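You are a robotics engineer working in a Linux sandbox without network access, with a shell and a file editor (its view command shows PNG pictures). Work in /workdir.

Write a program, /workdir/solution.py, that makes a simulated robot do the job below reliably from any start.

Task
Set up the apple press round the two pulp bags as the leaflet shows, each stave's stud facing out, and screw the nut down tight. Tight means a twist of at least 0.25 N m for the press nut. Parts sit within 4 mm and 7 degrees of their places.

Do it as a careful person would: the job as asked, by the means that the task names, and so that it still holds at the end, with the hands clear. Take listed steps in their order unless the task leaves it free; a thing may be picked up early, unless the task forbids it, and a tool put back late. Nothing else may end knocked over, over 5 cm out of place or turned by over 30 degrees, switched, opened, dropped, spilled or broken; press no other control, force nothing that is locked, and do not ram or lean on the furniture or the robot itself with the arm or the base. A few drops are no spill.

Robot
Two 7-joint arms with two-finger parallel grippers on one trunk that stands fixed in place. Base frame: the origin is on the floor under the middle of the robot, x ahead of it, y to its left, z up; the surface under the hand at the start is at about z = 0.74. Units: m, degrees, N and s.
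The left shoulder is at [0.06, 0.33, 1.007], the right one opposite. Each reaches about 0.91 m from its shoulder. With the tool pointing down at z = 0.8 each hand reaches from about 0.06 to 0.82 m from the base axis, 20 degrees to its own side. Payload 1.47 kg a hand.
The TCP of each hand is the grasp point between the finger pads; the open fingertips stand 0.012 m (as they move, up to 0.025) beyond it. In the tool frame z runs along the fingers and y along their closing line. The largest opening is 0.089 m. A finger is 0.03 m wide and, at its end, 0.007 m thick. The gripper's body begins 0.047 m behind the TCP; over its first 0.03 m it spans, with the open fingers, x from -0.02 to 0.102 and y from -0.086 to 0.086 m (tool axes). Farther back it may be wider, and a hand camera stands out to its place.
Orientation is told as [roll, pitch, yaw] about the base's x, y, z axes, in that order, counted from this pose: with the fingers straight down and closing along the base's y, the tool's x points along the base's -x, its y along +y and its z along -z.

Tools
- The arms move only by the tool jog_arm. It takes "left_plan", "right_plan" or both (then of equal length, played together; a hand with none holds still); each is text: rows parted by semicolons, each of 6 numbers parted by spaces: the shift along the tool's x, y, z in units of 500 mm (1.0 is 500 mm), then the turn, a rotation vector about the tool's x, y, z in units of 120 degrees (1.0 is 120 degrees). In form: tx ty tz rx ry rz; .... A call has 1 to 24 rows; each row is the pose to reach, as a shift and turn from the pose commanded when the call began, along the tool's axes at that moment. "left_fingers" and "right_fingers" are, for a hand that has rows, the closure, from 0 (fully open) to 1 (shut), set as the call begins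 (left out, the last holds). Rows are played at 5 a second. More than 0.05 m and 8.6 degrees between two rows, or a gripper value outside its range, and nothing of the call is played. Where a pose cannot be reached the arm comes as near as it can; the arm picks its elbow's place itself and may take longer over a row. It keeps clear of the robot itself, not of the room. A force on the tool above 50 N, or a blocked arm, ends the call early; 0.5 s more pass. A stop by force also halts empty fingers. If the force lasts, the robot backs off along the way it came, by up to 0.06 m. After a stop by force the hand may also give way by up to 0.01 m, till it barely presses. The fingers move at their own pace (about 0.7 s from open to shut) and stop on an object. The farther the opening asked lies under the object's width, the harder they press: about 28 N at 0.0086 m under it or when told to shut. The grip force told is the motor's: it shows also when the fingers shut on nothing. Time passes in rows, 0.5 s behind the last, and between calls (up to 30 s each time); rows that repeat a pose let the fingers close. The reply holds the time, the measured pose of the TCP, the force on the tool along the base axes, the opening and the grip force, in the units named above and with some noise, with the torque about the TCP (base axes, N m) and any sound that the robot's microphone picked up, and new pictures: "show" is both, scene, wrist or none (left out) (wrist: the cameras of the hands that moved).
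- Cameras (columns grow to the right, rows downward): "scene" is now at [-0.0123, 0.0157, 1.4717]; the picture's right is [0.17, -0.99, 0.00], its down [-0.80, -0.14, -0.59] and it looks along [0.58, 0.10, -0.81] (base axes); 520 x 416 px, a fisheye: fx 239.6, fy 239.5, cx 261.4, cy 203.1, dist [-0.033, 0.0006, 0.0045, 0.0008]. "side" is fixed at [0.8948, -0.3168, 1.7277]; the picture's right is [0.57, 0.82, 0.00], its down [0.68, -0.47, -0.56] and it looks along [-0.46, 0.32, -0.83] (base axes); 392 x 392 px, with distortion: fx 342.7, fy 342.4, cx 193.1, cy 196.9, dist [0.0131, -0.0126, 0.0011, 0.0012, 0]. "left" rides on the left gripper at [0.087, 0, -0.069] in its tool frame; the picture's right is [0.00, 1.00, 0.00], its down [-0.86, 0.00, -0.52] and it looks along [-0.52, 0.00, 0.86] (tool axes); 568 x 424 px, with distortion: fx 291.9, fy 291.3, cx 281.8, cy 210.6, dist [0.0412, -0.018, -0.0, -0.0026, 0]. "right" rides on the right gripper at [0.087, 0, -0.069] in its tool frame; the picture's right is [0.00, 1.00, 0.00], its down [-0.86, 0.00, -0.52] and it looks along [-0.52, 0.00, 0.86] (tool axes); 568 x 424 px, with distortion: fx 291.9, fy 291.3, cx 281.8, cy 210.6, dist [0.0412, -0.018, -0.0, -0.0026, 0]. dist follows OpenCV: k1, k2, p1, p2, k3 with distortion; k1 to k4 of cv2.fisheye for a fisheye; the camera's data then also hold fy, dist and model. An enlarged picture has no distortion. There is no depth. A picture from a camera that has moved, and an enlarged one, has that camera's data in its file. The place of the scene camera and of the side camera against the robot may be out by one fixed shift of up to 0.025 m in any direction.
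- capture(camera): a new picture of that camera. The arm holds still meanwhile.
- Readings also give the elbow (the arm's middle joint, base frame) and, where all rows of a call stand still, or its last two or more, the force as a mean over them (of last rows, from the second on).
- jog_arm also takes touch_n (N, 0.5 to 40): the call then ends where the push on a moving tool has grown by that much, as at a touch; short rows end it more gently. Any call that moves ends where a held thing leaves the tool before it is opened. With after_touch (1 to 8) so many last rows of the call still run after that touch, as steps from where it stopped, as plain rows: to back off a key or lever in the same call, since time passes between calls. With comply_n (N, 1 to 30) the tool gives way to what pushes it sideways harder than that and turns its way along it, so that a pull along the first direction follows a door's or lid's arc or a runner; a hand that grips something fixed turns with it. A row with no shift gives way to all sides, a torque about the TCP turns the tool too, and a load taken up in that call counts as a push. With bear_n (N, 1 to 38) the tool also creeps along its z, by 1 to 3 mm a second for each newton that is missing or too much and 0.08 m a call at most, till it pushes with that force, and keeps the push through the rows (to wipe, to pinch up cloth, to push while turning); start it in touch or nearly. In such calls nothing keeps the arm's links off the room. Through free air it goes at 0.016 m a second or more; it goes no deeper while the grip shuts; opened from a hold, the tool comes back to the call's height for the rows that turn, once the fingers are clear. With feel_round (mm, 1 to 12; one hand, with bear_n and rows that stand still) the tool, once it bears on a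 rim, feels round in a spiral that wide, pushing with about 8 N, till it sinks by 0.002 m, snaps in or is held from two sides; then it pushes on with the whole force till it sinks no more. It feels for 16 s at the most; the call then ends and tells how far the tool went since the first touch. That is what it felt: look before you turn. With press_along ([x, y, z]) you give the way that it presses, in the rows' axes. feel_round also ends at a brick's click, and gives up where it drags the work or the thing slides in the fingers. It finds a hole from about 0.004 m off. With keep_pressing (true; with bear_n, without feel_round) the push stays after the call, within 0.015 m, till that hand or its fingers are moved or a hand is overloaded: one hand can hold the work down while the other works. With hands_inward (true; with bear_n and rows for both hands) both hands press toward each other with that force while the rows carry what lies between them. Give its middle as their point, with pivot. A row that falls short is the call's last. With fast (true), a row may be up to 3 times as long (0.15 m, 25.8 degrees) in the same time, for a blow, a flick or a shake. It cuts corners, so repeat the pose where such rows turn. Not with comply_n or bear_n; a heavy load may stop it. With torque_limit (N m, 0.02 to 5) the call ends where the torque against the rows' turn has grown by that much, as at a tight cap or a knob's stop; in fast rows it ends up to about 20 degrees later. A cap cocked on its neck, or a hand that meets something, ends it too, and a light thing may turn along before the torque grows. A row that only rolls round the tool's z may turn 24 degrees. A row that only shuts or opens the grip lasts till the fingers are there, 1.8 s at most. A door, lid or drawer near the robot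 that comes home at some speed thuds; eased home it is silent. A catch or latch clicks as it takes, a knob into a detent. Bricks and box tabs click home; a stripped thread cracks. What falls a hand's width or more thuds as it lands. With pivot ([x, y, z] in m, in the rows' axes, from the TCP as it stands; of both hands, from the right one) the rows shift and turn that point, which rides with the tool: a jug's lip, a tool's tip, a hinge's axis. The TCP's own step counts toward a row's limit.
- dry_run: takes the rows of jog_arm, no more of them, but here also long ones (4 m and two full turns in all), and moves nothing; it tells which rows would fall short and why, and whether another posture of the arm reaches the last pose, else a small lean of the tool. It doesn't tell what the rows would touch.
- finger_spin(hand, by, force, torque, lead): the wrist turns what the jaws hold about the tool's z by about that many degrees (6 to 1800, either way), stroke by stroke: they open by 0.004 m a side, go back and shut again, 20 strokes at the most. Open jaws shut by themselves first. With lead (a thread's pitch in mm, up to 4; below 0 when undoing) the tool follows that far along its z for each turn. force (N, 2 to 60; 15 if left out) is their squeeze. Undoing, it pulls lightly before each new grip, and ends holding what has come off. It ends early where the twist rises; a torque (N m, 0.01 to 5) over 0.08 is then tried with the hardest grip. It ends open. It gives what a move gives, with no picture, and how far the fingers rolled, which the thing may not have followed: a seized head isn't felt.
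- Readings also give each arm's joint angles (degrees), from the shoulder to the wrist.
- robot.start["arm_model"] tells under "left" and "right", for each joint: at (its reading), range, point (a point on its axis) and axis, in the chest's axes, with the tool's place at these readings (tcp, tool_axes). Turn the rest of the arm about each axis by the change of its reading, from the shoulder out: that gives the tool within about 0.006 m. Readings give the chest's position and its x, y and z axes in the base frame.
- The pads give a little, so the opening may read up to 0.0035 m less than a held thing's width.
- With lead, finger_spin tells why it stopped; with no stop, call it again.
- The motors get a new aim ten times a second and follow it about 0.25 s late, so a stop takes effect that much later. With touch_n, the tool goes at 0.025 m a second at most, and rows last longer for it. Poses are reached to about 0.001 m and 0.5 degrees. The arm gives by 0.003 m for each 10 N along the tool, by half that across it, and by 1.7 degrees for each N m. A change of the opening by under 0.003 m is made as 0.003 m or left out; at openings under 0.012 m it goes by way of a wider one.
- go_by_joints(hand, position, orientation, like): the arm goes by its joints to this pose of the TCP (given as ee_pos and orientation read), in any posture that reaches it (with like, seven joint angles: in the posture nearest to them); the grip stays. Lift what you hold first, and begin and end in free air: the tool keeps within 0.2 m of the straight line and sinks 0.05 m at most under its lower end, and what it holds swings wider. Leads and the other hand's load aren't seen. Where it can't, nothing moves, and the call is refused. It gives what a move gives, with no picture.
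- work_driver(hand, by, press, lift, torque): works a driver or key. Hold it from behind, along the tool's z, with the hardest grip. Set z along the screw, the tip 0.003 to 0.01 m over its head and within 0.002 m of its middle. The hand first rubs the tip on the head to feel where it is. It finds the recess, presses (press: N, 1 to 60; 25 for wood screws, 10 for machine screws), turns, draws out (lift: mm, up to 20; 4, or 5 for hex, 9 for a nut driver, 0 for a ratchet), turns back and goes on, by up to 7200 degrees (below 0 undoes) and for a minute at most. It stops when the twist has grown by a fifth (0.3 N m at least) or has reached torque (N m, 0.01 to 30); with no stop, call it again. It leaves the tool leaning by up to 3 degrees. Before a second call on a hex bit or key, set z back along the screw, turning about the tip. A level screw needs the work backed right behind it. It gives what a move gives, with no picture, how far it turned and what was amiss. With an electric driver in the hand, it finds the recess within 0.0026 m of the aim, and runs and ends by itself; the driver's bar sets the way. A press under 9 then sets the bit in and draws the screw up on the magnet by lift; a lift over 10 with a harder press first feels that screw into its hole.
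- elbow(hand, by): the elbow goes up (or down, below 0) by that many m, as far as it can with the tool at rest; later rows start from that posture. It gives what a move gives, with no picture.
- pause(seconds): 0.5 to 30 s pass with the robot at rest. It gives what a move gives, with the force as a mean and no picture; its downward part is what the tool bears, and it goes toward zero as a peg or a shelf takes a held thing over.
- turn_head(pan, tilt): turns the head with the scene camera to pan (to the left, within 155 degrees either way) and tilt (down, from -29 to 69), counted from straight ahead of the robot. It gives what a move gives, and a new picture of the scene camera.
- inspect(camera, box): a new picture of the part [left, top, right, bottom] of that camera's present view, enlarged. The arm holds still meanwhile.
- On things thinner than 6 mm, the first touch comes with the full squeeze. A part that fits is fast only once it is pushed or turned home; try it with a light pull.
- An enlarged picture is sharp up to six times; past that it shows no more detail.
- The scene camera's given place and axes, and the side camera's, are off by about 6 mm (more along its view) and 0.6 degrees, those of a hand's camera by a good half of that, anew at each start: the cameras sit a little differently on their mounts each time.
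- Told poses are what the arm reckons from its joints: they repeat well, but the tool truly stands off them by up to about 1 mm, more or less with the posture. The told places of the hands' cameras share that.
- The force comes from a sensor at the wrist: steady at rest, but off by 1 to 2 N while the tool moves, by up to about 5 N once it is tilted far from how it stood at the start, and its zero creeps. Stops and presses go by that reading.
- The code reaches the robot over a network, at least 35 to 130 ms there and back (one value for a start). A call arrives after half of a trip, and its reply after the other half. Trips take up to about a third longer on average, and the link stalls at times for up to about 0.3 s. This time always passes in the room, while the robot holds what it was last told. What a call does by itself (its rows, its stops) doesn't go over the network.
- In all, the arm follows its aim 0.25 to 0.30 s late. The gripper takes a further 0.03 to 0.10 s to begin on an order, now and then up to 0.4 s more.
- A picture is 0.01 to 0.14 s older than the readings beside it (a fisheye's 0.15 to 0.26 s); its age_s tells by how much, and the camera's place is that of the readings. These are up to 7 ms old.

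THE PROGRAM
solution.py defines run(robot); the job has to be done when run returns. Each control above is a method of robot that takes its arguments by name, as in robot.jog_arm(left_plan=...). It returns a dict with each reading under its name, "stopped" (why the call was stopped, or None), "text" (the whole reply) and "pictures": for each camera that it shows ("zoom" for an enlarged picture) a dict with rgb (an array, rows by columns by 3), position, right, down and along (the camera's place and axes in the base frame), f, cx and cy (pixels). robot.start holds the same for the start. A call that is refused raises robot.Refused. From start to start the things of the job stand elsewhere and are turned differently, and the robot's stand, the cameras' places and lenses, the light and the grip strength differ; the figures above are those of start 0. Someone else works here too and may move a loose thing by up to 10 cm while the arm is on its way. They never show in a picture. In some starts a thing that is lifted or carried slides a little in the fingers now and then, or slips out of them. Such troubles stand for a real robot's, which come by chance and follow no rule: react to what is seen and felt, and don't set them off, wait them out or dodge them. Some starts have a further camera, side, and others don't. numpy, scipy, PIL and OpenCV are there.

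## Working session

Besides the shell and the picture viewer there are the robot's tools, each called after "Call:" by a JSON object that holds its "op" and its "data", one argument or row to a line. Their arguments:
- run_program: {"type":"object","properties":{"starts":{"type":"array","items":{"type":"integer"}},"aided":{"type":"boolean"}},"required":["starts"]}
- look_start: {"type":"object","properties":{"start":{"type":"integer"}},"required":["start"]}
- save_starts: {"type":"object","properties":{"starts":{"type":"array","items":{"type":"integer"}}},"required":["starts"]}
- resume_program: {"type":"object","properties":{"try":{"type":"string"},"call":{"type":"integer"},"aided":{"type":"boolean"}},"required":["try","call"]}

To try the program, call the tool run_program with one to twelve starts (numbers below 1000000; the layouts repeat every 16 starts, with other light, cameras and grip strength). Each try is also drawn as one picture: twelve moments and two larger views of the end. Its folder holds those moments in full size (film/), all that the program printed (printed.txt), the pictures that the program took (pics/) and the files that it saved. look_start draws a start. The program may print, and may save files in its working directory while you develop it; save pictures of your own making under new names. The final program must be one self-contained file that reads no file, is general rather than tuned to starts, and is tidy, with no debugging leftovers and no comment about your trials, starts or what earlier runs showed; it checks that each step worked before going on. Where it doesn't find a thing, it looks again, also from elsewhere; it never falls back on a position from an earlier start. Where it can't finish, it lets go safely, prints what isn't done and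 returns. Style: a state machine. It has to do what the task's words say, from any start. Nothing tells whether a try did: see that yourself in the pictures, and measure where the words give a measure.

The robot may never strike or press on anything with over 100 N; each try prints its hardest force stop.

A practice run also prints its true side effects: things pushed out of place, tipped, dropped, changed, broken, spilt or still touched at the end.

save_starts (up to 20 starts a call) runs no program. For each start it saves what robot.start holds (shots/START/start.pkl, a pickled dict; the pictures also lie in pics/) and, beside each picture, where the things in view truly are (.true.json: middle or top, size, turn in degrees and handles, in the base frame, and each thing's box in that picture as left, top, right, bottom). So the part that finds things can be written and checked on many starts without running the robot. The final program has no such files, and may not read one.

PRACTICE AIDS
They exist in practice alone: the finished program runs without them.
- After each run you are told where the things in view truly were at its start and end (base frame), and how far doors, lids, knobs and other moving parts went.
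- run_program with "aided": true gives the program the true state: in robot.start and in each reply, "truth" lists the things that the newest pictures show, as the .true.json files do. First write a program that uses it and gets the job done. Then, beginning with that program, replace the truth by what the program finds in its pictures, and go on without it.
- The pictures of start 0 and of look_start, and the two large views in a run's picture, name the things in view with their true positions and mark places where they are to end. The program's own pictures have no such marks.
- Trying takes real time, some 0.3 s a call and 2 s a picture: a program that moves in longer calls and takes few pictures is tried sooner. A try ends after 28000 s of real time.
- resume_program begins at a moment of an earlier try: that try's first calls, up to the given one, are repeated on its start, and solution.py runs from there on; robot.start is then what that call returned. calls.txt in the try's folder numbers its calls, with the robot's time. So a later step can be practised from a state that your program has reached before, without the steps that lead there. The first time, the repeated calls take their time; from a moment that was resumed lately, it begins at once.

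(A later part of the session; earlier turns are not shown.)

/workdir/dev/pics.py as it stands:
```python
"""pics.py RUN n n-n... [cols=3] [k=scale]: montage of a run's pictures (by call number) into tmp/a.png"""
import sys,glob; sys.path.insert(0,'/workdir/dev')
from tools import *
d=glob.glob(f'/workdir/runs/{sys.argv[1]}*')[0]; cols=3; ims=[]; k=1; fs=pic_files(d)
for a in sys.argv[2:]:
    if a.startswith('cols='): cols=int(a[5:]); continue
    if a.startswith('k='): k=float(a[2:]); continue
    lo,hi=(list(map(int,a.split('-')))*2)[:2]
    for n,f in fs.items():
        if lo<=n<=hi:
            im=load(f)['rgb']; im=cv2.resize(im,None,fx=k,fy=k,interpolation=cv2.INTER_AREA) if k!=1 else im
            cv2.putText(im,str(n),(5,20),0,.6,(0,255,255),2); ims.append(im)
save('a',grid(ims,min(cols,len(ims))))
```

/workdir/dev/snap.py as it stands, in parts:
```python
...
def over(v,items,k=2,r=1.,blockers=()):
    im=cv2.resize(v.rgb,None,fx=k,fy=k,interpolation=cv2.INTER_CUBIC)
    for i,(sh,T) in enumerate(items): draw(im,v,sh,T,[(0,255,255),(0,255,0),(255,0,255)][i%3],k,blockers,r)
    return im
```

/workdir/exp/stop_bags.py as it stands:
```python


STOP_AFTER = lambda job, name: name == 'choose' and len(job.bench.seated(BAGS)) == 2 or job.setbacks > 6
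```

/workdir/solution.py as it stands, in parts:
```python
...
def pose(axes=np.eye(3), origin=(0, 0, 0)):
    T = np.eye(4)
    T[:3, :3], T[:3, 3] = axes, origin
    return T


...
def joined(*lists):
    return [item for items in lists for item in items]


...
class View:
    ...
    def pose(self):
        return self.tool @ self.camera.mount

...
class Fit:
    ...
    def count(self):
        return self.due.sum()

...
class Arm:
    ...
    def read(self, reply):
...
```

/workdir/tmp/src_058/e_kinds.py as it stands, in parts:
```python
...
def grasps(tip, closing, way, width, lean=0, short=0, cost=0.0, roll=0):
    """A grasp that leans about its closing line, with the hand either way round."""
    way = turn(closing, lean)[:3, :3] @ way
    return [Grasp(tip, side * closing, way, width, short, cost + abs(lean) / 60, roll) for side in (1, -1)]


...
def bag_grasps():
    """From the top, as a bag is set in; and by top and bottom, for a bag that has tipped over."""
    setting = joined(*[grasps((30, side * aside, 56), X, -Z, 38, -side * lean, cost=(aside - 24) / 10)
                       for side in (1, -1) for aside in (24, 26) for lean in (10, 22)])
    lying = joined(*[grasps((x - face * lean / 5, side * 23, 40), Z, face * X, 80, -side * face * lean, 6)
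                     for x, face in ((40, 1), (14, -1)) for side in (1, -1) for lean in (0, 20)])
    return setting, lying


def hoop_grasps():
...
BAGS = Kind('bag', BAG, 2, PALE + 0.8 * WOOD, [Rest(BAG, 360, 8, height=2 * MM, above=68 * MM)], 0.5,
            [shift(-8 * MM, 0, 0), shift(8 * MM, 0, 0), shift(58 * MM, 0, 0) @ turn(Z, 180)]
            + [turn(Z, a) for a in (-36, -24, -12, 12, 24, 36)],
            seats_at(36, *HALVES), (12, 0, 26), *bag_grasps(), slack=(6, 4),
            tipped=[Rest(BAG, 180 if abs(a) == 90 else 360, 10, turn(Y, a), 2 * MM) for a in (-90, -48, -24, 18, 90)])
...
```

Call:
{"op": "run_program", "data": {
  "starts": [721,719,713,711],
  "aided": true
}}

```text
start 721: the program ran to its end; ended at 255 s after 113 calls; force stops 0; side effects: none; picture: runs/060_start721/film.png
truly, at the start (base frame, m): pulp bag middle [0.412, 0.179, 0.784], turned 91.0 degrees; half plate middle [0.463, 0.322, 0.761], turned 53.0 degrees; pulp bag middle [0.413, 0.097, 0.784], turned -89.0 degrees; half plate middle [0.343, -0.463, 0.761], turned 67.0 degrees; stave middle [0.651, 0.045, 0.746], turned 136.0 degrees; stave middle [0.321, 0.063, 0.752], turned -47.0 degrees; stave middle [0.671, 0.148, 0.746], turned -69.0 degrees; stave middle [0.402, 0.034, 0.746], turned 88.0 degrees; stave middle [0.631, 0.307, 0.748], turned 39.0 degrees; stave middle [0.457, -0.481, 0.746], turned 123.0 degrees; stave middle [0.68, -0.289, 0.746], turned -162.0 degrees; stave middle [0.657, -0.462, 0.746], turned -155.0 degrees; stave middle [0.674, -0.382, 0.796], turned 135.0 degrees; stave middle [0.599, -0.524, 0.746], turned 99.0 degrees; press hoop middle [0.435, -0.335, 0.748], turned 0.0 degrees; bridge block middle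 [0.325, -0.027, 0.752], turned 95.0 degrees
truly, at the end (base frame, m): pulp bag middle [0.535, -0.071, 0.816], turned 89.0 degrees; half plate middle [0.463, 0.322, 0.761], turned 53.0 degrees; pulp bag middle [0.536, -0.131, 0.816], turned -90.0 degrees; half plate middle [0.343, -0.463, 0.761], turned 67.0 degrees; stave middle [0.651, 0.045, 0.746], turned 136.0 degrees; stave middle [0.321, 0.063, 0.752], turned -47.0 degrees; stave middle [0.671, 0.148, 0.746], turned -69.0 degrees; stave middle [0.402, 0.034, 0.746], turned 88.0 degrees; stave middle [0.631, 0.307, 0.748], turned 39.0 degrees; stave middle [0.457, -0.481, 0.746], turned 123.0 degrees; stave middle [0.68, -0.289, 0.746], turned -162.0 degrees; stave middle [0.657, -0.462, 0.746], turned -155.0 degrees; stave middle [0.674, -0.382, 0.796], turned 135.0 degrees; stave middle [0.599, -0.524, 0.746], turned 99.0 degrees; press hoop middle [0.435, -0.335, 0.748], turned 0.0 degrees; bridge block middle [0.325, -0.027, 0.752], turned 95.0 degrees
SEAT: the bag stopped 25 mm over its seat

start 719: the program ran to its end; ended at 164 s after 79 calls; force stops 0; side effects: none; picture: runs/060_start719/film.png
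truly, at the start (base frame, m): pulp bag middle [0.472, 0.213, 0.784], turned 85.0 degrees; half plate middle [0.508, 0.382, 0.761], turned 12.0 degrees; pulp bag middle [0.465, 0.132, 0.784], turned -95.0 degrees; half plate middle [0.456, -0.541, 0.761], turned -144.0 degrees; stave middle [0.367, 0.16, 0.749], turned -162.0 degrees; stave middle [0.631, 0.342, 0.746], turned -125.0 degrees; stave middle [0.412, 0.337, 0.746], turned 148.0 degrees; stave middle [0.34, 0.103, 0.745], turned 58.0 degrees; stave middle [0.715, -0.138, 0.746], turned -12.0 degrees; stave middle [0.425, -0.187, 0.746], turned 155.0 degrees; stave middle [0.54, -0.478, 0.746], turned -39.0 degrees; stave middle [0.544, -0.4, 0.748], turned 106.0 degrees; stave middle [0.689, -0.413, 0.748], turned 16.0 degrees; stave middle [0.595, -0.367, 0.796], turned -20.0 degrees; press hoop middle [0.442, -0.328, 0.748], turned -24.0 degrees; bridge block middle [0.378, 0.005, 0.752], turned -95.0 degrees
truly, at the end (base frame, m): pulp bag middle [0.585, -0.02, 0.816], turned 90.0 degrees; half plate middle [0.508, 0.382, 0.761], turned 12.0 degrees; pulp bag middle [0.586, -0.081, 0.816], turned -90.0 degrees; half plate middle [0.456, -0.541, 0.761], turned -144.0 degrees; stave middle [0.367, 0.16, 0.749], turned -162.0 degrees; stave middle [0.631, 0.342, 0.746], turned -125.0 degrees; stave middle [0.412, 0.337, 0.746], turned 148.0 degrees; stave middle [0.34, 0.103, 0.745], turned 58.0 degrees; stave middle [0.715, -0.138, 0.746], turned -12.0 degrees; stave middle [0.425, -0.187, 0.746], turned 155.0 degrees; stave middle [0.54, -0.478, 0.746], turned -39.0 degrees; stave middle [0.544, -0.4, 0.748], turned 106.0 degrees; stave middle [0.689, -0.413, 0.748], turned 16.0 degrees; stave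 middle [0.595, -0.367, 0.796], turned -20.0 degrees; press hoop middle [0.442, -0.328, 0.748], turned -24.0 degrees; bridge block middle [0.378, 0.005, 0.752], turned -95.0 degrees

start 713: the program ran to its end; ended at 171 s after 80 calls; force stops 0; side effects: none; picture: runs/060_start713/film.png
truly, at the start (base frame, m): pulp bag middle [0.43, 0.265, 0.784], turned 94.0 degrees; half plate middle [0.448, 0.443, 0.761], turned -4.0 degrees; pulp bag middle [0.436, 0.184, 0.784], turned -86.0 degrees; half plate middle [0.392, -0.563, 0.761], turned -49.0 degrees; stave middle [0.648, 0.366, 0.746], turned 81.0 degrees; stave middle [0.668, 0.32, 0.747], turned -82.0 degrees; stave middle [0.319, 0.129, 0.746], turned 176.0 degrees; stave middle [0.382, 0.394, 0.746], turned -118.0 degrees; stave middle [0.531, 0.09, 0.746], turned -5.0 degrees; stave middle [0.308, -0.106, 0.752], turned 65.0 degrees; stave middle [0.308, -0.261, 0.752], turned -83.0 degrees; stave middle [0.657, -0.402, 0.749], turned 76.0 degrees; stave middle [0.425, -0.438, 0.746], turned -80.0 degrees; stave middle [0.553, -0.511, 0.746], turned 144.0 degrees; press hoop middle [0.429, -0.277, 0.748], turned 9.0 degrees; bridge block middle [0.34, 0.053, 0.752], turned -176.0 degrees
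truly, at the end (base frame, m): pulp bag middle [0.535, -0.021, 0.816], turned 90.0 degrees; half plate middle [0.448, 0.443, 0.761], turned -4.0 degrees; pulp bag middle [0.533, -0.081, 0.816], turned -90.0 degrees; half plate middle [0.392, -0.563, 0.761], turned -49.0 degrees; stave middle [0.648, 0.366, 0.746], turned 81.0 degrees; stave middle [0.668, 0.32, 0.747], turned -82.0 degrees; stave middle [0.319, 0.129, 0.746], turned 176.0 degrees; stave middle [0.382, 0.394, 0.746], turned -118.0 degrees; stave middle [0.531, 0.09, 0.746], turned -5.0 degrees; stave middle [0.308, -0.106, 0.752], turned 65.0 degrees; stave middle [0.308, -0.261, 0.752], turned -83.0 degrees; stave middle [0.657, -0.402, 0.749], turned 76.0 degrees; stave middle [0.425, -0.438, 0.746], turned -80.0 degrees; stave middle [0.553, -0.511, 0.746], turned 144.0 degrees; press hoop middle [0.429, -0.277, 0.748], turned 9.0 degrees; bridge block middle [0.34, 0.053, 0.752], turned -176.0 degrees

start 711: the program ran to its end; ended at 165 s after 83 calls; force stops 0; side effects: none; picture: runs/060_start711/film.png
truly, at the start (base frame, m): pulp bag middle [0.374, 0.24, 0.784], turned 87.0 degrees; half plate middle [0.382, 0.429, 0.761], turned 172.0 degrees; pulp bag middle [0.37, 0.159, 0.784], turned -93.0 degrees; half plate middle [0.324, -0.478, 0.761], turned -172.0 degrees; stave middle [0.676, 0.328, 0.796], turned 15.0 degrees; stave middle [0.287, 0.255, 0.749], turned -15.0 degrees; stave middle [0.455, 0.134, 0.746], turned 169.0 degrees; stave middle [0.544, 0.426, 0.746], turned -95.0 degrees; stave middle [0.623, 0.132, 0.746], turned -171.0 degrees; stave middle [0.629, -0.173, 0.746], turned -113.0 degrees; stave middle [0.54, -0.411, 0.746],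 turned 170.0 degrees; stave middle [0.436, -0.506, 0.746], turned 38.0 degrees; stave middle [0.675, -0.276, 0.746], turned -162.0 degrees; stave middle [0.475, -0.412, 0.746], turned -18.0 degrees; press hoop middle [0.431, -0.289, 0.748], turned 2.0 degrees; bridge block middle [0.357, 0.045, 0.752], turned -100.0 degrees
truly, at the end (base frame, m): pulp bag middle [0.534, -0.02, 0.816], turned 90.0 degrees; half plate middle [0.382, 0.429, 0.761], turned 172.0 degrees; pulp bag middle [0.535, -0.081, 0.816], turned -90.0 degrees; half plate middle [0.324, -0.478, 0.761], turned -172.0 degrees; stave middle [0.676, 0.328, 0.796], turned 15.0 degrees; stave middle [0.287, 0.255, 0.749], turned -14.0 degrees; stave middle [0.455, 0.134, 0.746], turned 169.0 degrees; stave middle [0.544, 0.426, 0.746], turned -95.0 degrees; stave middle [0.623, 0.132, 0.746], turned -171.0 degrees; stave middle [0.629, -0.173, 0.746], turned -113.0 degrees; stave middle [0.54, -0.411, 0.746], turned 170.0 degrees; stave middle [0.436, -0.506, 0.746], turned 38.0 degrees; stave middle [0.675, -0.276, 0.746], turned -162.0 degrees; stave middle [0.475, -0.412, 0.746], turned -18.0 degrees; press hoop middle [0.431, -0.289, 0.748], turned 2.0 degrees; bridge block middle [0.357, 0.045, 0.752], turned -100.0 degrees
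```

```bash
cd /workdir; for s in 721 719 713 711; do echo "== $s"; grep -v -E "CHOOSE|CARRY|ease|grip|PICK|stop |VERIFY|FIND|CALIB" runs/060_start$s/log.txt | cut -c1-150 | tail -n +3; done; python3 dev/pics.py 060_start721 50-113 cols=5
```

```text
== 721
[45 t=64 cpu=49] LOOK Pick l bag at [411 180 785] tip [30 28 80] z [ 0.17  0.01 -0.98] opening 0.05 way 2
   refit bag True q 0.661 c 0.971 n 53.0 [ 1.1 -1.4  0.   0.   0.   0. ]
[51 t=105 cpu=49] LINE_UP Placing l bag at [412 181 904] tip [507 -70 856] z [ 0.17  0.   -0.99] opening 0.048 seat 0
   load bag  q 0.638 c 0.0 n 53.0 [ 0.1  1.6 -2.1  1.1  0.4 -0.6]
   press press base  q 0.956 c 0.0 n 434.0 [-0.1  0.4 -0.2  0.   0.  -0. ]
   press press base  q 0.934 c 0.0 n 438.0 [ 0.5 -1.1  0.1  0.  -0.   0. ]
   load bag  q 0.615 c 0.0 n 87.0 [ 0.4  1.1 -1.2 -2.1 -0.8 -0.2]
[56 t=117 cpu=51] SEAT 
   feel True [  4.4  -0.3 -32.6   0.3   0.2   0.3] [-1.7   1.   -3.8  -0.05  0.01 -0.06]
   SETBACK the bag stopped 25 mm over its seat
[59 t=121 cpu=51] RECOVER 
[62 t=127 cpu=51] SET_DOWN 
   feel True [ 12.6   1.3 -80.3   0.1   0.   -0. ] [-0.6   0.7  -1.6  -0.11 -0.05 -0.01]
[69 t=170 cpu=83] SURVEY 
   found press:1 leafl:1 rack:2 bag:2 tray:1 bridg:1 hoop:1 washe:1 nut:1 half :2 stave:10 
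[77 t=184 cpu=88] LOOK Pick r bag at [ 454 -221  780] tip [30 28 80] z [ 0.17  0.   -0.98] opening 0.05 way 2
   refit bag True q 0.714 c 0.922 n 53.0 [-0.1 -1.3  0.   0.   0.   0. ]
[84 t=200 cpu=89] LINE_UP Placing r bag at [ 456 -221  899] tip [506 -70 856] z [ 0.18 -0.01 -0.98] opening 0.048 seat 0
   load bag  q 0.629 c 0.0 n 53.0 [ 0.2  1.6 -0.6  1.2  0.4 -0.6]
   press press base  q 0.959 c 0.0 n 447.0 [ 1.1 -1.3  0.2 -0.   0.   0. ]
   press press base  q 0.893 c 0.0 n 471.0 [-0.5 -0.5  0.4 -0.   0.  -0. ]
   load bag  q 0.554 c 0.0 n 90.0 [-0.2  0.9  1.2 -0.1 -0.1  0.1]
[90 t=212 cpu=90] SEAT 
   feel True [ 1.2 -0.  -8.6  0.1 -0.  -0.1] [-0.3  -0.3  -1.8   0.01  0.02 -0.01]
   seated bag True q 0.679 c 0.0 n 53.0 [ 0.4 -0.2  1.1  0.7  0.  -0.4]
[96 t=222 cpu=92] LOOK Pick r bag at [413  96 784] tip [30 28 80] z [-0.17 -0.01 -0.98] opening 0.05 way 2
   refit bag True q 0.571 c 0.942 n 88.0 [-0.3  1.3 -0.7 -0.   0.2  0.2]
[102 t=236 cpu=92] LINE_UP Placing r bag at [415  97 903] tip [ 564 -131  856] z [-0.17  0.01 -0.98] opening 0.048 seat 1
   load bag  q 0.623 c 0.0 n 103.0 [ 0.3 -3.3 -0.9 -2.5  0.6 -0.4]
   press press base  q 0.948 c 0.0 n 398.0 [-0.   0.2 -0.   0.   0.  -0. ]
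   press press base  q 0.892 c 0.0 n 306.0 [ 0.3 -0.5  0.3 -0.   0.  -0. ]
   load bag  q 0.627 c 0.0 n 69.0 [ 0.4  0.2 -0.3 -0.2 -0.1 -1.1]
[108 t=246 cpu=94] SEAT 
   feel True [-1.4  0.  -6.4  0.2 -0.2  0.1] [-0.1   0.   -1.6   0.01 -0.09 -0.01]
   seated bag True q 0.616 c 0.0 n 92.0 [-0.3  1.1 -0.3  0.   0.9  0.2]
END 113 255.1 93.804
== 719
[45 t=66 cpu=52] LOOK Pick l bag at [473 215 783] tip [30 28 80] z [ 0.17 -0.01 -0.98] opening 0.05 way 2
   refit bag True q 0.582 c 0.997 n 53.0 [-0.7 -0.9  0.1  0.1  0.  -0.2]
[51 t=107 cpu=52] LINE_UP Placing l bag at [473 214 903] tip [557 -19 856] z [ 0.17 -0.   -0.99] opening 0.048 seat 0
   load bag  q 0.631 c 0.0 n 53.0 [ 0.2  1.   0.2  0.4  1.  -0.4]
   press press base  q 0.95 c 0.0 n 463.0 [-0.1  0.1  0.1  0.   0.  -0. ]
   press press base  q 0.959 c 0.0 n 456.0 [-0.1 -0.1  0.2  0.   0.   0. ]
   load bag  q 0.63 c 0.0 n 86.0 [ 0.   1.4  1.1  0.7 -0.7 -0.1]
[56 t=118 cpu=53] SEAT 
   feel True [ 2.5  0.2 -8.5 -0.1 -0.2 -0.1] [ 0.1  -0.2  -1.7   0.03  0.09  0.02]
   seated bag True q 0.729 c 0.0 n 53.0 [ 0.1 -0.6  1.   1.3 -0.1 -0.3]
[62 t=128 cpu=56] LOOK Pick l bag at [465 132 783] tip [ 30 -28  80] z [ 0.17 -0.02 -0.98] opening 0.05 way 2
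   refit bag True q 0.584 c 0.997 n 53.0 [ 0.5  0.5  0.  -0.   0.  -0.1]
[68 t=145 cpu=57] LINE_UP Placing l bag at [466 131 902] tip [557 -80 857] z [ 0.17 -0.   -0.99] opening 0.048 seat 1
   load bag  q 0.634 c 0.0 n 53.0 [ 0.3 -1.4  0.2 -1.4  0.9  0.7]
   press press base  q 0.938 c 0.0 n 296.0 [ 0.2  0.1  0.   0.   0.  -0. ]
   press press base  q 0.926 c 0.0 n 491.0 [-0.4 -0.2  0.  -0.  -0.   0.1]
   load bag  q 0.576 c 0.0 n 100.0 [-0.  -1.4  1.  -0.2 -0.1  0.1]
[74 t=155 cpu=58] SEAT 
   feel True [ 1.9  0.5 -8.2 -0.   0.2 -0.2] [ 0.3  -0.4  -1.3   0.07  0.05  0.02]
   seated bag True q 0.675 c 0.0 n 53.0 [ 0.9 -2.3  0.5 -2.9  0.4  0.9]
END 79 163.8 58.075
== 713
[45 t=68 cpu=41] LOOK Pick l bag at [429 266 783] tip [ 30 -28  80] z [-0.17 -0.01 -0.98] opening 0.05 way 2
   refit bag True q 0.593 c 0.927 n 103.0 [-0.5  0.4 -0.6  0.1  0.2 -0.3]
[51 t=111 cpu=42] LINE_UP Placing l bag at [431 267 904] tip [564 -21 856] z [-0.17  0.   -0.98] opening 0.048 seat 0
   load bag  q 0.699 c 0.0 n 101.0 [-0.2  2.6 -0.3  1.5  0.2 -0.6]
   press press base  q 0.921 c 0.0 n 520.0 [-0.1  0.1  0.2 -0.   0.  -0.1]
   press press base  q 0.839 c 0.0 n 467.0 [ 0.4 -0.4 -0.1  0.  -0.  -0. ]
   load bag  q 0.653 c 0.0 n 73.0 [-0.  -0.4  1.5  0.7 -0.4  1.4]
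[57 t=122 cpu=44] SEAT 
   feel True [-0.5  0.3 -8.6  0.2 -0.1 -0.2] [-0.4   0.1  -1.2   0.02 -0.05 -0.02]
   seated bag True q 0.67 c 0.0 n 84.0 [-1.5 -0.7 -0.6  0.4  1.1 -0. ]
[63 t=133 cpu=46] LOOK Pick l bag at [436 183 784] tip [ 30 -28  80] z [ 0.17  0.02 -0.98] opening 0.05 way 2
   refit bag True q 0.669 c 0.979 n 53.0 [-0.   1.2  0.2 -0.   0.   0.1]
[69 t=149 cpu=46] LINE_UP Placing l bag at [437 183 903] tip [506 -79 857] z [ 0.17  0.   -0.98] opening 0.048 seat 1
   load bag  q 0.59 c 0.0 n 53.0 [ 0.1 -0.6  0.1 -0.6  0.4 -0.4]
   press press base  q 0.911 c 0.0 n 322.0 [-0.1  0.1 -0.   0.   0.   0. ]
   press press base  q 0.864 c 0.0 n 455.0 [ 0.3 -0.2  0.  -0.  -0.   0.1]
   load bag  q 0.525 c 0.0 n 87.0 [-0.2 -1.6  1.7 -1.3  1.6  2.9]
[75 t=162 cpu=48] SEAT 
   feel True [ 2.1  0.3 -9.5 -0.  -0.1  0.1] [-0.3  -0.3  -1.6   0.03  0.04  0.01]
   seated bag True q 0.678 c 0.0 n 53.0 [ 0.6 -0.2  1.3 -0.4  0.2  0.4]
END 80 170.9 48.213
== 711
[45 t=62 cpu=33] LOOK Pick l bag at [374 241 783] tip [ 30 -28  80] z [-0.17  0.01 -0.98] opening 0.05 way 2
   refit bag True q 0.581 c 0.921 n 89.0 [-0.2 -1.   0.2  0.1  0.1 -0.3]
[51 t=104 cpu=34] LINE_UP Placing l bag at [376 241 904] tip [564 -21 855] z [-0.17  0.01 -0.98] opening 0.048 seat 0
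   load bag  q 0.656 c 0.0 n 104.0 [-0.   3.3 -0.7  1.7  0.5 -0.3]
   press press base  q 0.959 c 0.0 n 512.0 [-0.2 -0.1 -0.1  0.   0.  -0. ]
   press press base  q 0.931 c 0.0 n 472.0 [ 0.3 -0.1  0.   0.   0.  -0. ]
   load bag  q 0.675 c 0.0 n 73.0 [ 0.4  0.5  0.9  1.9 -0.7  1.3]
[57 t=116 cpu=36] SEAT 
   feel True [-1.6 -0.2 -9.3  0.1 -0.  -0.1] [ 0.4   0.2  -1.8  -0.02  0.    0.01]
   seated bag True q 0.616 c 0.0 n 100.0 [-1.1 -0.4 -0.5 -0.   1.2 -0. ]
[63 t=125 cpu=38] LOOK Pick r bag at [370 158 783] tip [30 28 80] z [-0.17  0.01 -0.98] opening 0.05 way 2
   refit bag True q 0.575 c 0.925 n 90.0 [ 0.3  0.2 -0.2 -0.   0.1  0.2]
[72 t=147 cpu=39] LINE_UP Placing r bag at [414 158 903] tip [563 -80 855] z [-0.18 -0.   -0.98] opening 0.048 seat 1
   load bag  q 0.63 c 0.0 n 108.0 [ 0.2 -1.9  0.2 -2.1  0.7 -0.3]
   press press base  q 0.949 c 0.0 n 397.0 [ 0.1 -0.1  0.1  0.   0.   0.1]
   press press base  q 0.891 c 0.0 n 311.0 [ 0.2  0.2 -0.1 -0.  -0.   0. ]
   load bag  q 0.655 c 0.0 n 72.0 [ 0.  -0.   1.7 -0.7 -0.8 -0.8]
[78 t=156 cpu=41] SEAT 
   feel True [ -2.1  -0.2 -10.2  -0.1  -0.1  -0.1] [ 0.   -0.1  -1.8   0.   -0.04 -0.01]
   seated bag True q 0.598 c 0.0 n 95.0 [-0.7  1.1 -0.5  0.7  1.   0.6]
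END 83 164.7 40.855
```

View /workdir/tmp/a.png

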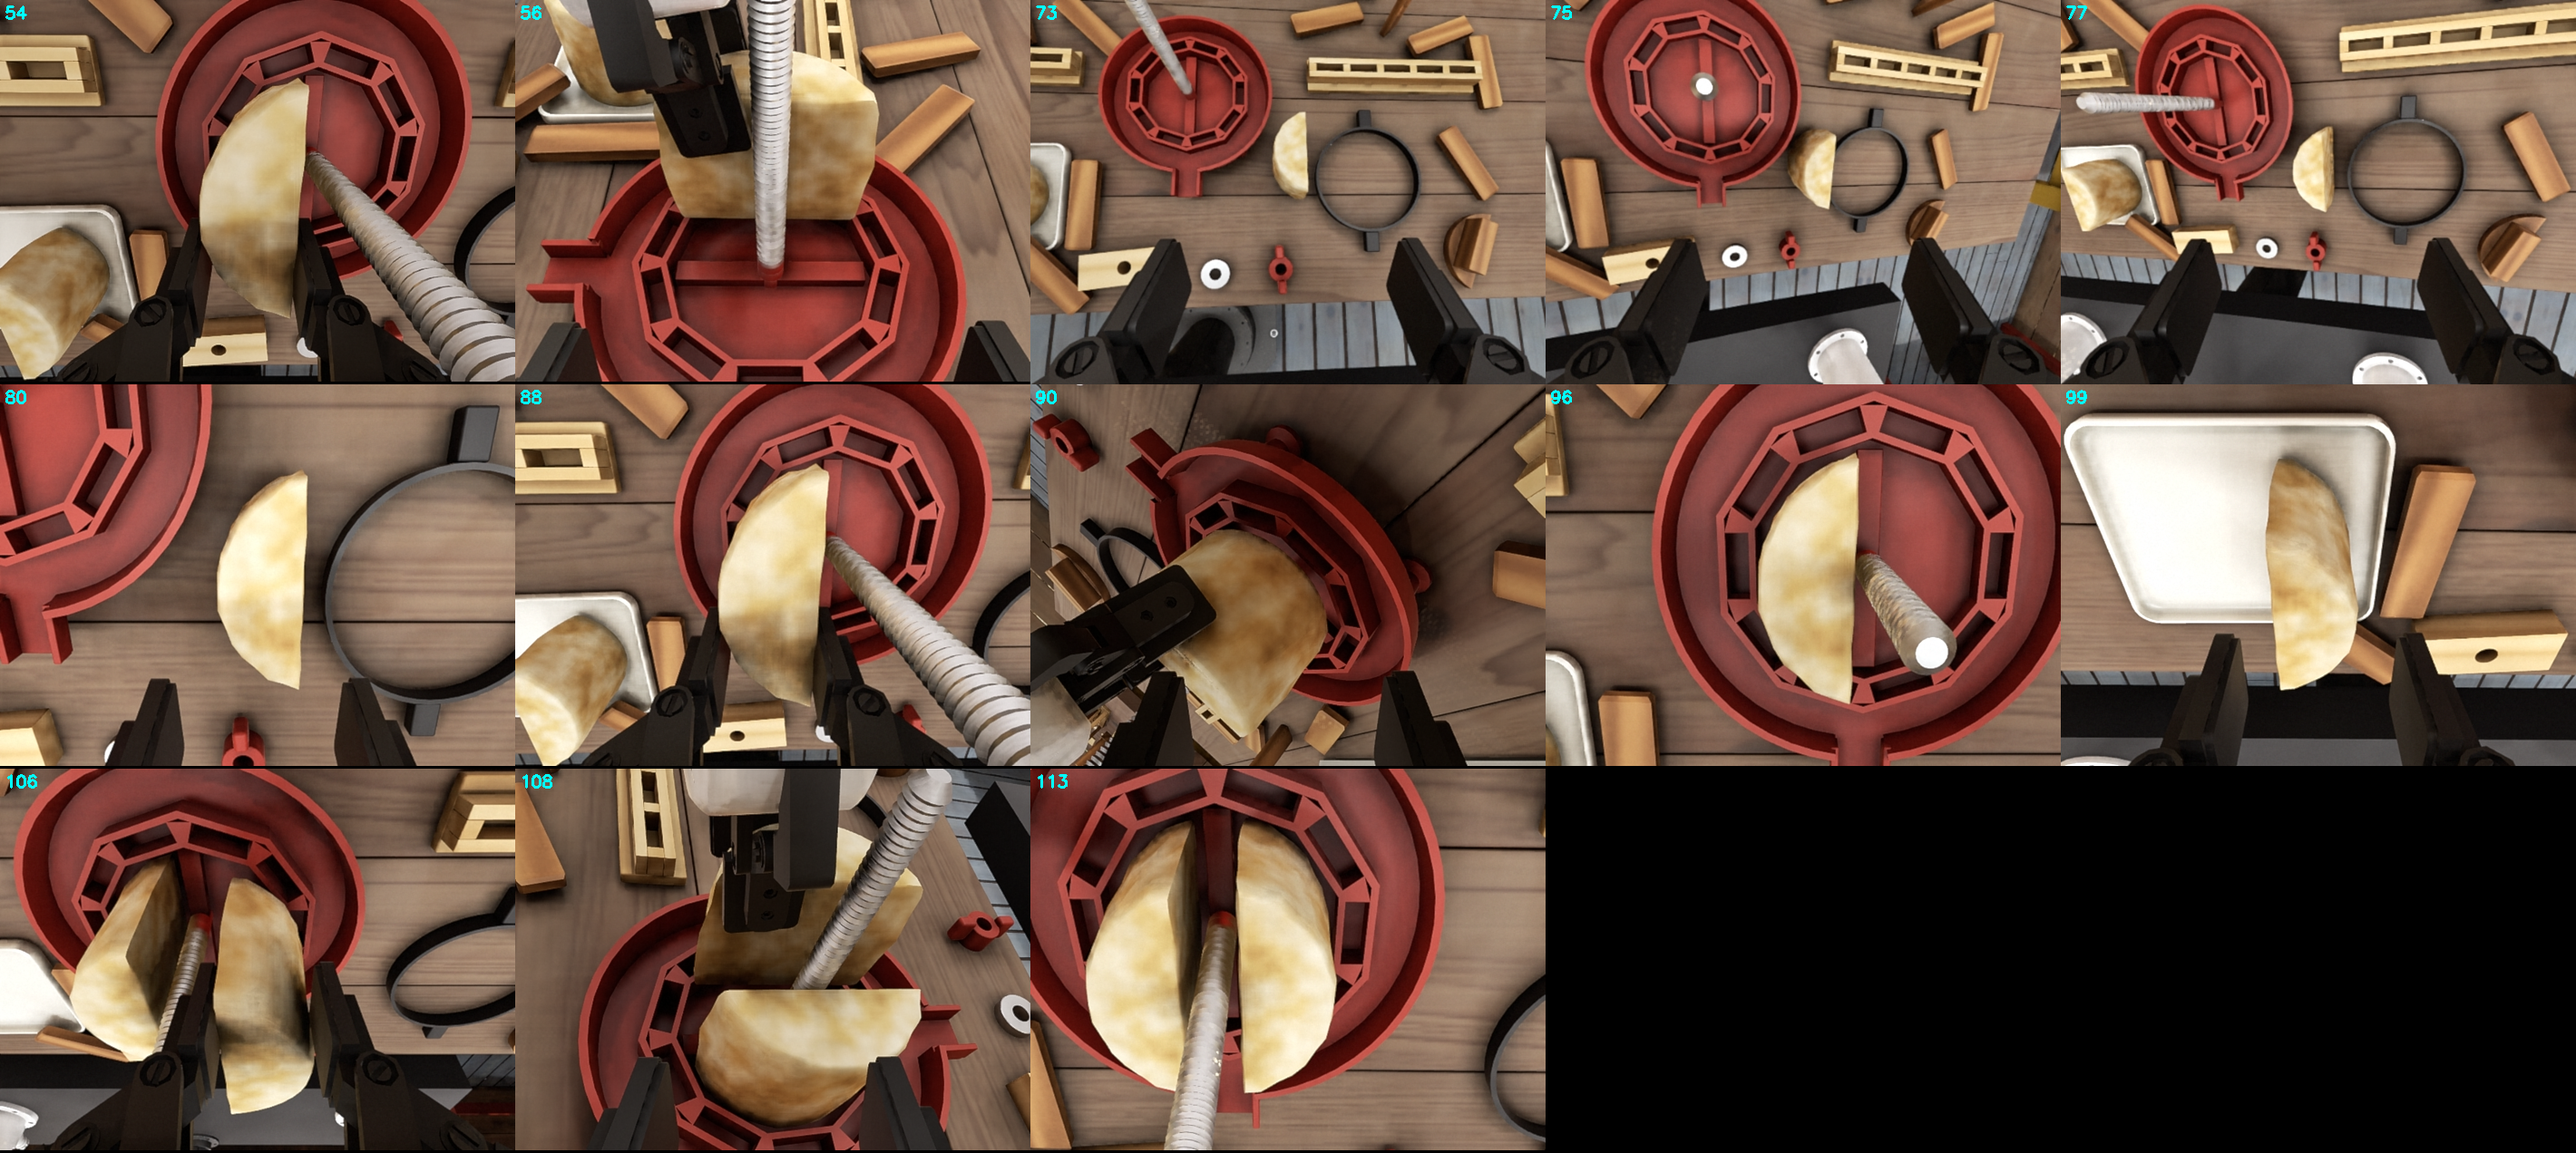

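```bash
cd /workdir && python3 - <<'E'
p='src/e_kinds.py'
s=open(p).read()
old='''    """From the top, as a bag is set in; and by top and bottom, for a bag that has tipped over."""
    setting = joined(*[grasps((30, side * aside, 56), X, -Z, 38, -side * lean, cost=(aside - 24) / 10)
                       for side in (1, -1) for aside in (24, 26) for lean in (10, 22)])
'''
new='''    """From the top, as a bag is set in; and by top and bottom, for a bag that has tipped over.

    A camera right over a bag shows its place less well, so the fingers then keep farther from the spindle.
    """
    setting = [grasp for side in (1, -1) for aside in (24, 26) for lean in (10, 22)
               for grasp in grasps((30, side * aside, 56), X, -Z, 38, -side * lean, cost=(aside - 24) / 10)
               if aside > 24 or side * grasp.pose[1, 0] > 0]
'''
assert s.count(old)==1
open(p,'w').write(s.replace(old,new))
E
python3 dev/build.py exp/stop_bags.py; python3 - <<'E'
import sys; sys.path.insert(0,'/workdir')
import solution as S, numpy as np
for g in S.BAGS.setting: print((g.pose[:3,3]*1000).round(), g.pose[:3,0].round(2), round(g.cost,2))
E
```

```text
2721 lines
[30. 28. 80.] [ 0.    0.98 -0.17] 0.17
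[30. 33. 78.] [ 0.    0.93 -0.37] 0.37
[30. 30. 80.] [ 0.    0.98 -0.17] 0.37
[30. 30. 80.] [ 0.   -0.98  0.17] 0.37
[30. 35. 78.] [ 0.    0.93 -0.37] 0.57
[30. 35. 78.] [ 0.   -0.93  0.37] 0.57
[ 30. -28.  80.] [ 0.   -0.98 -0.17] 0.17
[ 30. -33.  78.] [ 0.   -0.93 -0.37] 0.37
[ 30. -30.  80.] [0.   0.98 0.17] 0.37
[ 30. -30.  80.] [ 0.   -0.98 -0.17] 0.37
[ 30. -35.  78.] [0.   0.93 0.37] 0.57
[ 30. -35.  78.] [ 0.   -0.93 -0.37] 0.57
```

Call:
{"op": "run_program", "data": {
  "starts": [721,703,707,705],
  "aided": true
}}

```text
start 721: the program ran to its end; ended at 247 s after 109 calls; force stops 0; side effects: none; picture: runs/061_start721/film.png
truly, at the start (base frame, m): pulp bag middle [0.412, 0.179, 0.784], turned 91.0 degrees; half plate middle [0.463, 0.322, 0.761], turned 53.0 degrees; pulp bag middle [0.413, 0.097, 0.784], turned -89.0 degrees; half plate middle [0.343, -0.463, 0.761], turned 67.0 degrees; stave middle [0.651, 0.045, 0.746], turned 136.0 degrees; stave middle [0.321, 0.063, 0.752], turned -47.0 degrees; stave middle [0.671, 0.148, 0.746], turned -69.0 degrees; stave middle [0.402, 0.034, 0.746], turned 88.0 degrees; stave middle [0.631, 0.307, 0.748], turned 39.0 degrees; stave middle [0.457, -0.481, 0.746], turned 123.0 degrees; stave middle [0.68, -0.289, 0.746], turned -162.0 degrees; stave middle [0.657, -0.462, 0.746], turned -155.0 degrees; stave middle [0.674, -0.382, 0.796], turned 135.0 degrees; stave middle [0.599, -0.524, 0.746], turned 99.0 degrees; press hoop middle [0.435, -0.335, 0.748], turned 0.0 degrees; bridge block middle [0.325, -0.027, 0.752], turned 95.0 degrees
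truly, at the end (base frame, m): pulp bag middle [0.534, -0.071, 0.816], turned 90.0 degrees; half plate middle [0.463, 0.322, 0.761], turned 53.0 degrees; pulp bag middle [0.535, -0.132, 0.816], turned -89.0 degrees; half plate middle [0.343, -0.463, 0.761], turned 67.0 degrees; stave middle [0.651, 0.045, 0.746], turned 136.0 degrees; stave middle [0.321, 0.063, 0.752], turned -47.0 degrees; stave middle [0.671, 0.148, 0.746], turned -69.0 degrees; stave middle [0.402, 0.034, 0.746], turned 88.0 degrees; stave middle [0.631, 0.307, 0.748], turned 39.0 degrees; stave middle [0.457, -0.481, 0.746], turned 123.0 degrees; stave middle [0.68, -0.289, 0.746], turned -162.0 degrees; stave middle [0.657, -0.462, 0.746], turned -155.0 degrees; stave middle [0.674, -0.382, 0.796], turned 135.0 degrees; stave middle [0.599, -0.524, 0.746], turned 99.0 degrees; press hoop middle [0.435, -0.335, 0.748], turned 0.0 degrees; bridge block middle [0.325, -0.027, 0.752], turned 95.0 degrees
LINE_UP: the bag has slid too far in the fingers

start 703: the program ran to its end; ended at 166 s after 80 calls; force stops 0; side effects: none; picture: runs/061_start703/film.png
truly, at the start (base frame, m): pulp bag middle [0.472, 0.213, 0.784], turned 85.0 degrees; half plate middle [0.508, 0.381, 0.761], turned 12.0 degrees; pulp bag middle [0.465, 0.132, 0.784], turned -95.0 degrees; half plate middle [0.456, -0.541, 0.761], turned -144.0 degrees; stave middle [0.367, 0.16, 0.749], turned -162.0 degrees; stave middle [0.631, 0.342, 0.746], turned -125.0 degrees; stave middle [0.413, 0.337, 0.746], turned 148.0 degrees; stave middle [0.34, 0.103, 0.745], turned 58.0 degrees; stave middle [0.715, -0.139, 0.746], turned -12.0 degrees; stave middle [0.425, -0.187, 0.746], turned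 155.0 degrees; stave middle [0.54, -0.478, 0.746], turned -39.0 degrees; stave middle [0.544, -0.4, 0.748], turned 106.0 degrees; stave middle [0.689, -0.413, 0.748], turned 16.0 degrees; stave middle [0.595, -0.368, 0.796], turned -20.0 degrees; press hoop middle [0.442, -0.328, 0.748], turned -24.0 degrees; bridge block middle [0.378, 0.005, 0.752], turned -95.0 degrees
truly, at the end (base frame, m): pulp bag middle [0.585, -0.021, 0.816], turned 90.0 degrees; half plate middle [0.508, 0.381, 0.761], turned 12.0 degrees; pulp bag middle [0.586, -0.08, 0.816], turned -88.0 degrees; half plate middle [0.456, -0.541, 0.761], turned -144.0 degrees; stave middle [0.367, 0.16, 0.749], turned -162.0 degrees; stave middle [0.631, 0.342, 0.746], turned -125.0 degrees; stave middle [0.413, 0.337, 0.746], turned 148.0 degrees; stave middle [0.34, 0.103, 0.745], turned 58.0 degrees; stave middle [0.715, -0.139, 0.746], turned -12.0 degrees; stave middle [0.425, -0.187, 0.746], turned 155.0 degrees; stave middle [0.54, -0.478, 0.746], turned -39.0 degrees; stave middle [0.544, -0.4, 0.748], turned 106.0 degrees; stave middle [0.689, -0.413, 0.748], turned 16.0 degrees; stave middle [0.595, -0.368, 0.796], turned -20.0 degrees; press hoop middle [0.442, -0.328, 0.748], turned -24.0 degrees; bridge block middle [0.378, 0.005, 0.752], turned -95.0 degrees

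start 707: the program ran to its end; ended at 168 s after 83 calls; force stops 0; side effects: none; picture: runs/061_start707/film.png
truly, at the start (base frame, m): pulp bag middle [0.35, 0.174, 0.784], turned 77.0 degrees; half plate middle [0.558, 0.368, 0.761], turned 157.0 degrees; pulp bag middle [0.332, 0.095, 0.784], turned -103.0 degrees; half plate middle [0.445, -0.603, 0.761], turned -49.0 degrees; stave middle [0.496, 0.115, 0.748], turned 144.0 degrees; stave middle [0.597, 0.097, 0.748], turned 161.0 degrees; stave middle [0.464, 0.393, 0.746], turned 156.0 degrees; stave middle [0.642, 0.107, 0.747], turned -29.0 degrees; stave middle [0.458, 0.208, 0.748], turned 78.0 degrees; stave middle [0.569, -0.501, 0.746], turned -63.0 degrees; stave middle [0.23, -0.284, 0.742], turned -70.0 degrees; stave middle [0.448, -0.442, 0.746], turned 176.0 degrees; stave middle [0.346, -0.566, 0.746], turned -4.0 degrees; stave middle [0.599, -0.39, 0.746], turned 176.0 degrees; press hoop middle [0.361, -0.334, 0.748], turned 8.0 degrees; bridge block middle [0.261, -0.025, 0.752], turned -90.0 degrees
truly, at the end (base frame, m): pulp bag middle [0.485, -0.071, 0.816], turned 90.0 degrees; half plate middle [0.558, 0.368, 0.761], turned 157.0 degrees; pulp bag middle [0.485, -0.13, 0.816], turned -90.0 degrees; half plate middle [0.445, -0.603, 0.761], turned -49.0 degrees; stave middle [0.496, 0.115, 0.748], turned 144.0 degrees; stave middle [0.597, 0.097, 0.748], turned 161.0 degrees; stave middle [0.464, 0.393, 0.746], turned 156.0 degrees; stave middle [0.642, 0.107, 0.747], turned -29.0 degrees; stave middle [0.458, 0.208, 0.748], turned 78.0 degrees; stave middle [0.569, -0.501, 0.746], turned -63.0 degrees; stave middle [0.23, -0.284, 0.742],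 turned -70.0 degrees; stave middle [0.448, -0.442, 0.746], turned 176.0 degrees; stave middle [0.346, -0.566, 0.746], turned -4.0 degrees; stave middle [0.599, -0.39, 0.746], turned 176.0 degrees; press hoop middle [0.361, -0.334, 0.748], turned 8.0 degrees; bridge block middle [0.261, -0.025, 0.752], turned -90.0 degrees

start 705: the program ran to its end; ended at 172 s after 81 calls; force stops 0; side effects: none; picture: runs/061_start705/film.png
truly, at the start (base frame, m): pulp bag middle [0.412, 0.179, 0.784], turned 91.0 degrees; half plate middle [0.463, 0.322, 0.761], turned 53.0 degrees; pulp bag middle [0.413, 0.097, 0.784], turned -89.0 degrees; half plate middle [0.343, -0.463, 0.761], turned 67.0 degrees; stave middle [0.651, 0.045, 0.746], turned 136.0 degrees; stave middle [0.321, 0.063, 0.752], turned -47.0 degrees; stave middle [0.671, 0.148, 0.746], turned -69.0 degrees; stave middle [0.402, 0.034, 0.746], turned 88.0 degrees; stave middle [0.631, 0.307, 0.748], turned 39.0 degrees; stave middle [0.457, -0.481, 0.746], turned 123.0 degrees; stave middle [0.68, -0.289, 0.746], turned -162.0 degrees; stave middle [0.657, -0.462, 0.746], turned -155.0 degrees; stave middle [0.674, -0.382, 0.796], turned 135.0 degrees; stave middle [0.599, -0.524, 0.746], turned 99.0 degrees; press hoop middle [0.435, -0.335, 0.748], turned 0.0 degrees; bridge block middle [0.325, -0.027, 0.752], turned 95.0 degrees
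truly, at the end (base frame, m): pulp bag middle [0.535, -0.071, 0.816], turned 90.0 degrees; half plate middle [0.463, 0.322, 0.761], turned 53.0 degrees; pulp bag middle [0.533, -0.134, 0.816], turned -92.0 degrees; half plate middle [0.343, -0.463, 0.761], turned 67.0 degrees; stave middle [0.651, 0.045, 0.746], turned 136.0 degrees; stave middle [0.321, 0.063, 0.752], turned -47.0 degrees; stave middle [0.671, 0.148, 0.746], turned -69.0 degrees; stave middle [0.402, 0.034, 0.746], turned 88.0 degrees; stave middle [0.631, 0.307, 0.748], turned 39.0 degrees; stave middle [0.457, -0.481, 0.746], turned 123.0 degrees; stave middle [0.68, -0.289, 0.746], turned -162.0 degrees; stave middle [0.657, -0.462, 0.746], turned -155.0 degrees; stave middle [0.674, -0.382, 0.796], turned 135.0 degrees; stave middle [0.599, -0.524, 0.746], turned 99.0 degrees; press hoop middle [0.435, -0.335, 0.748], turned 0.0 degrees; bridge block middle [0.325, -0.027, 0.752], turned 95.0 degrees
```

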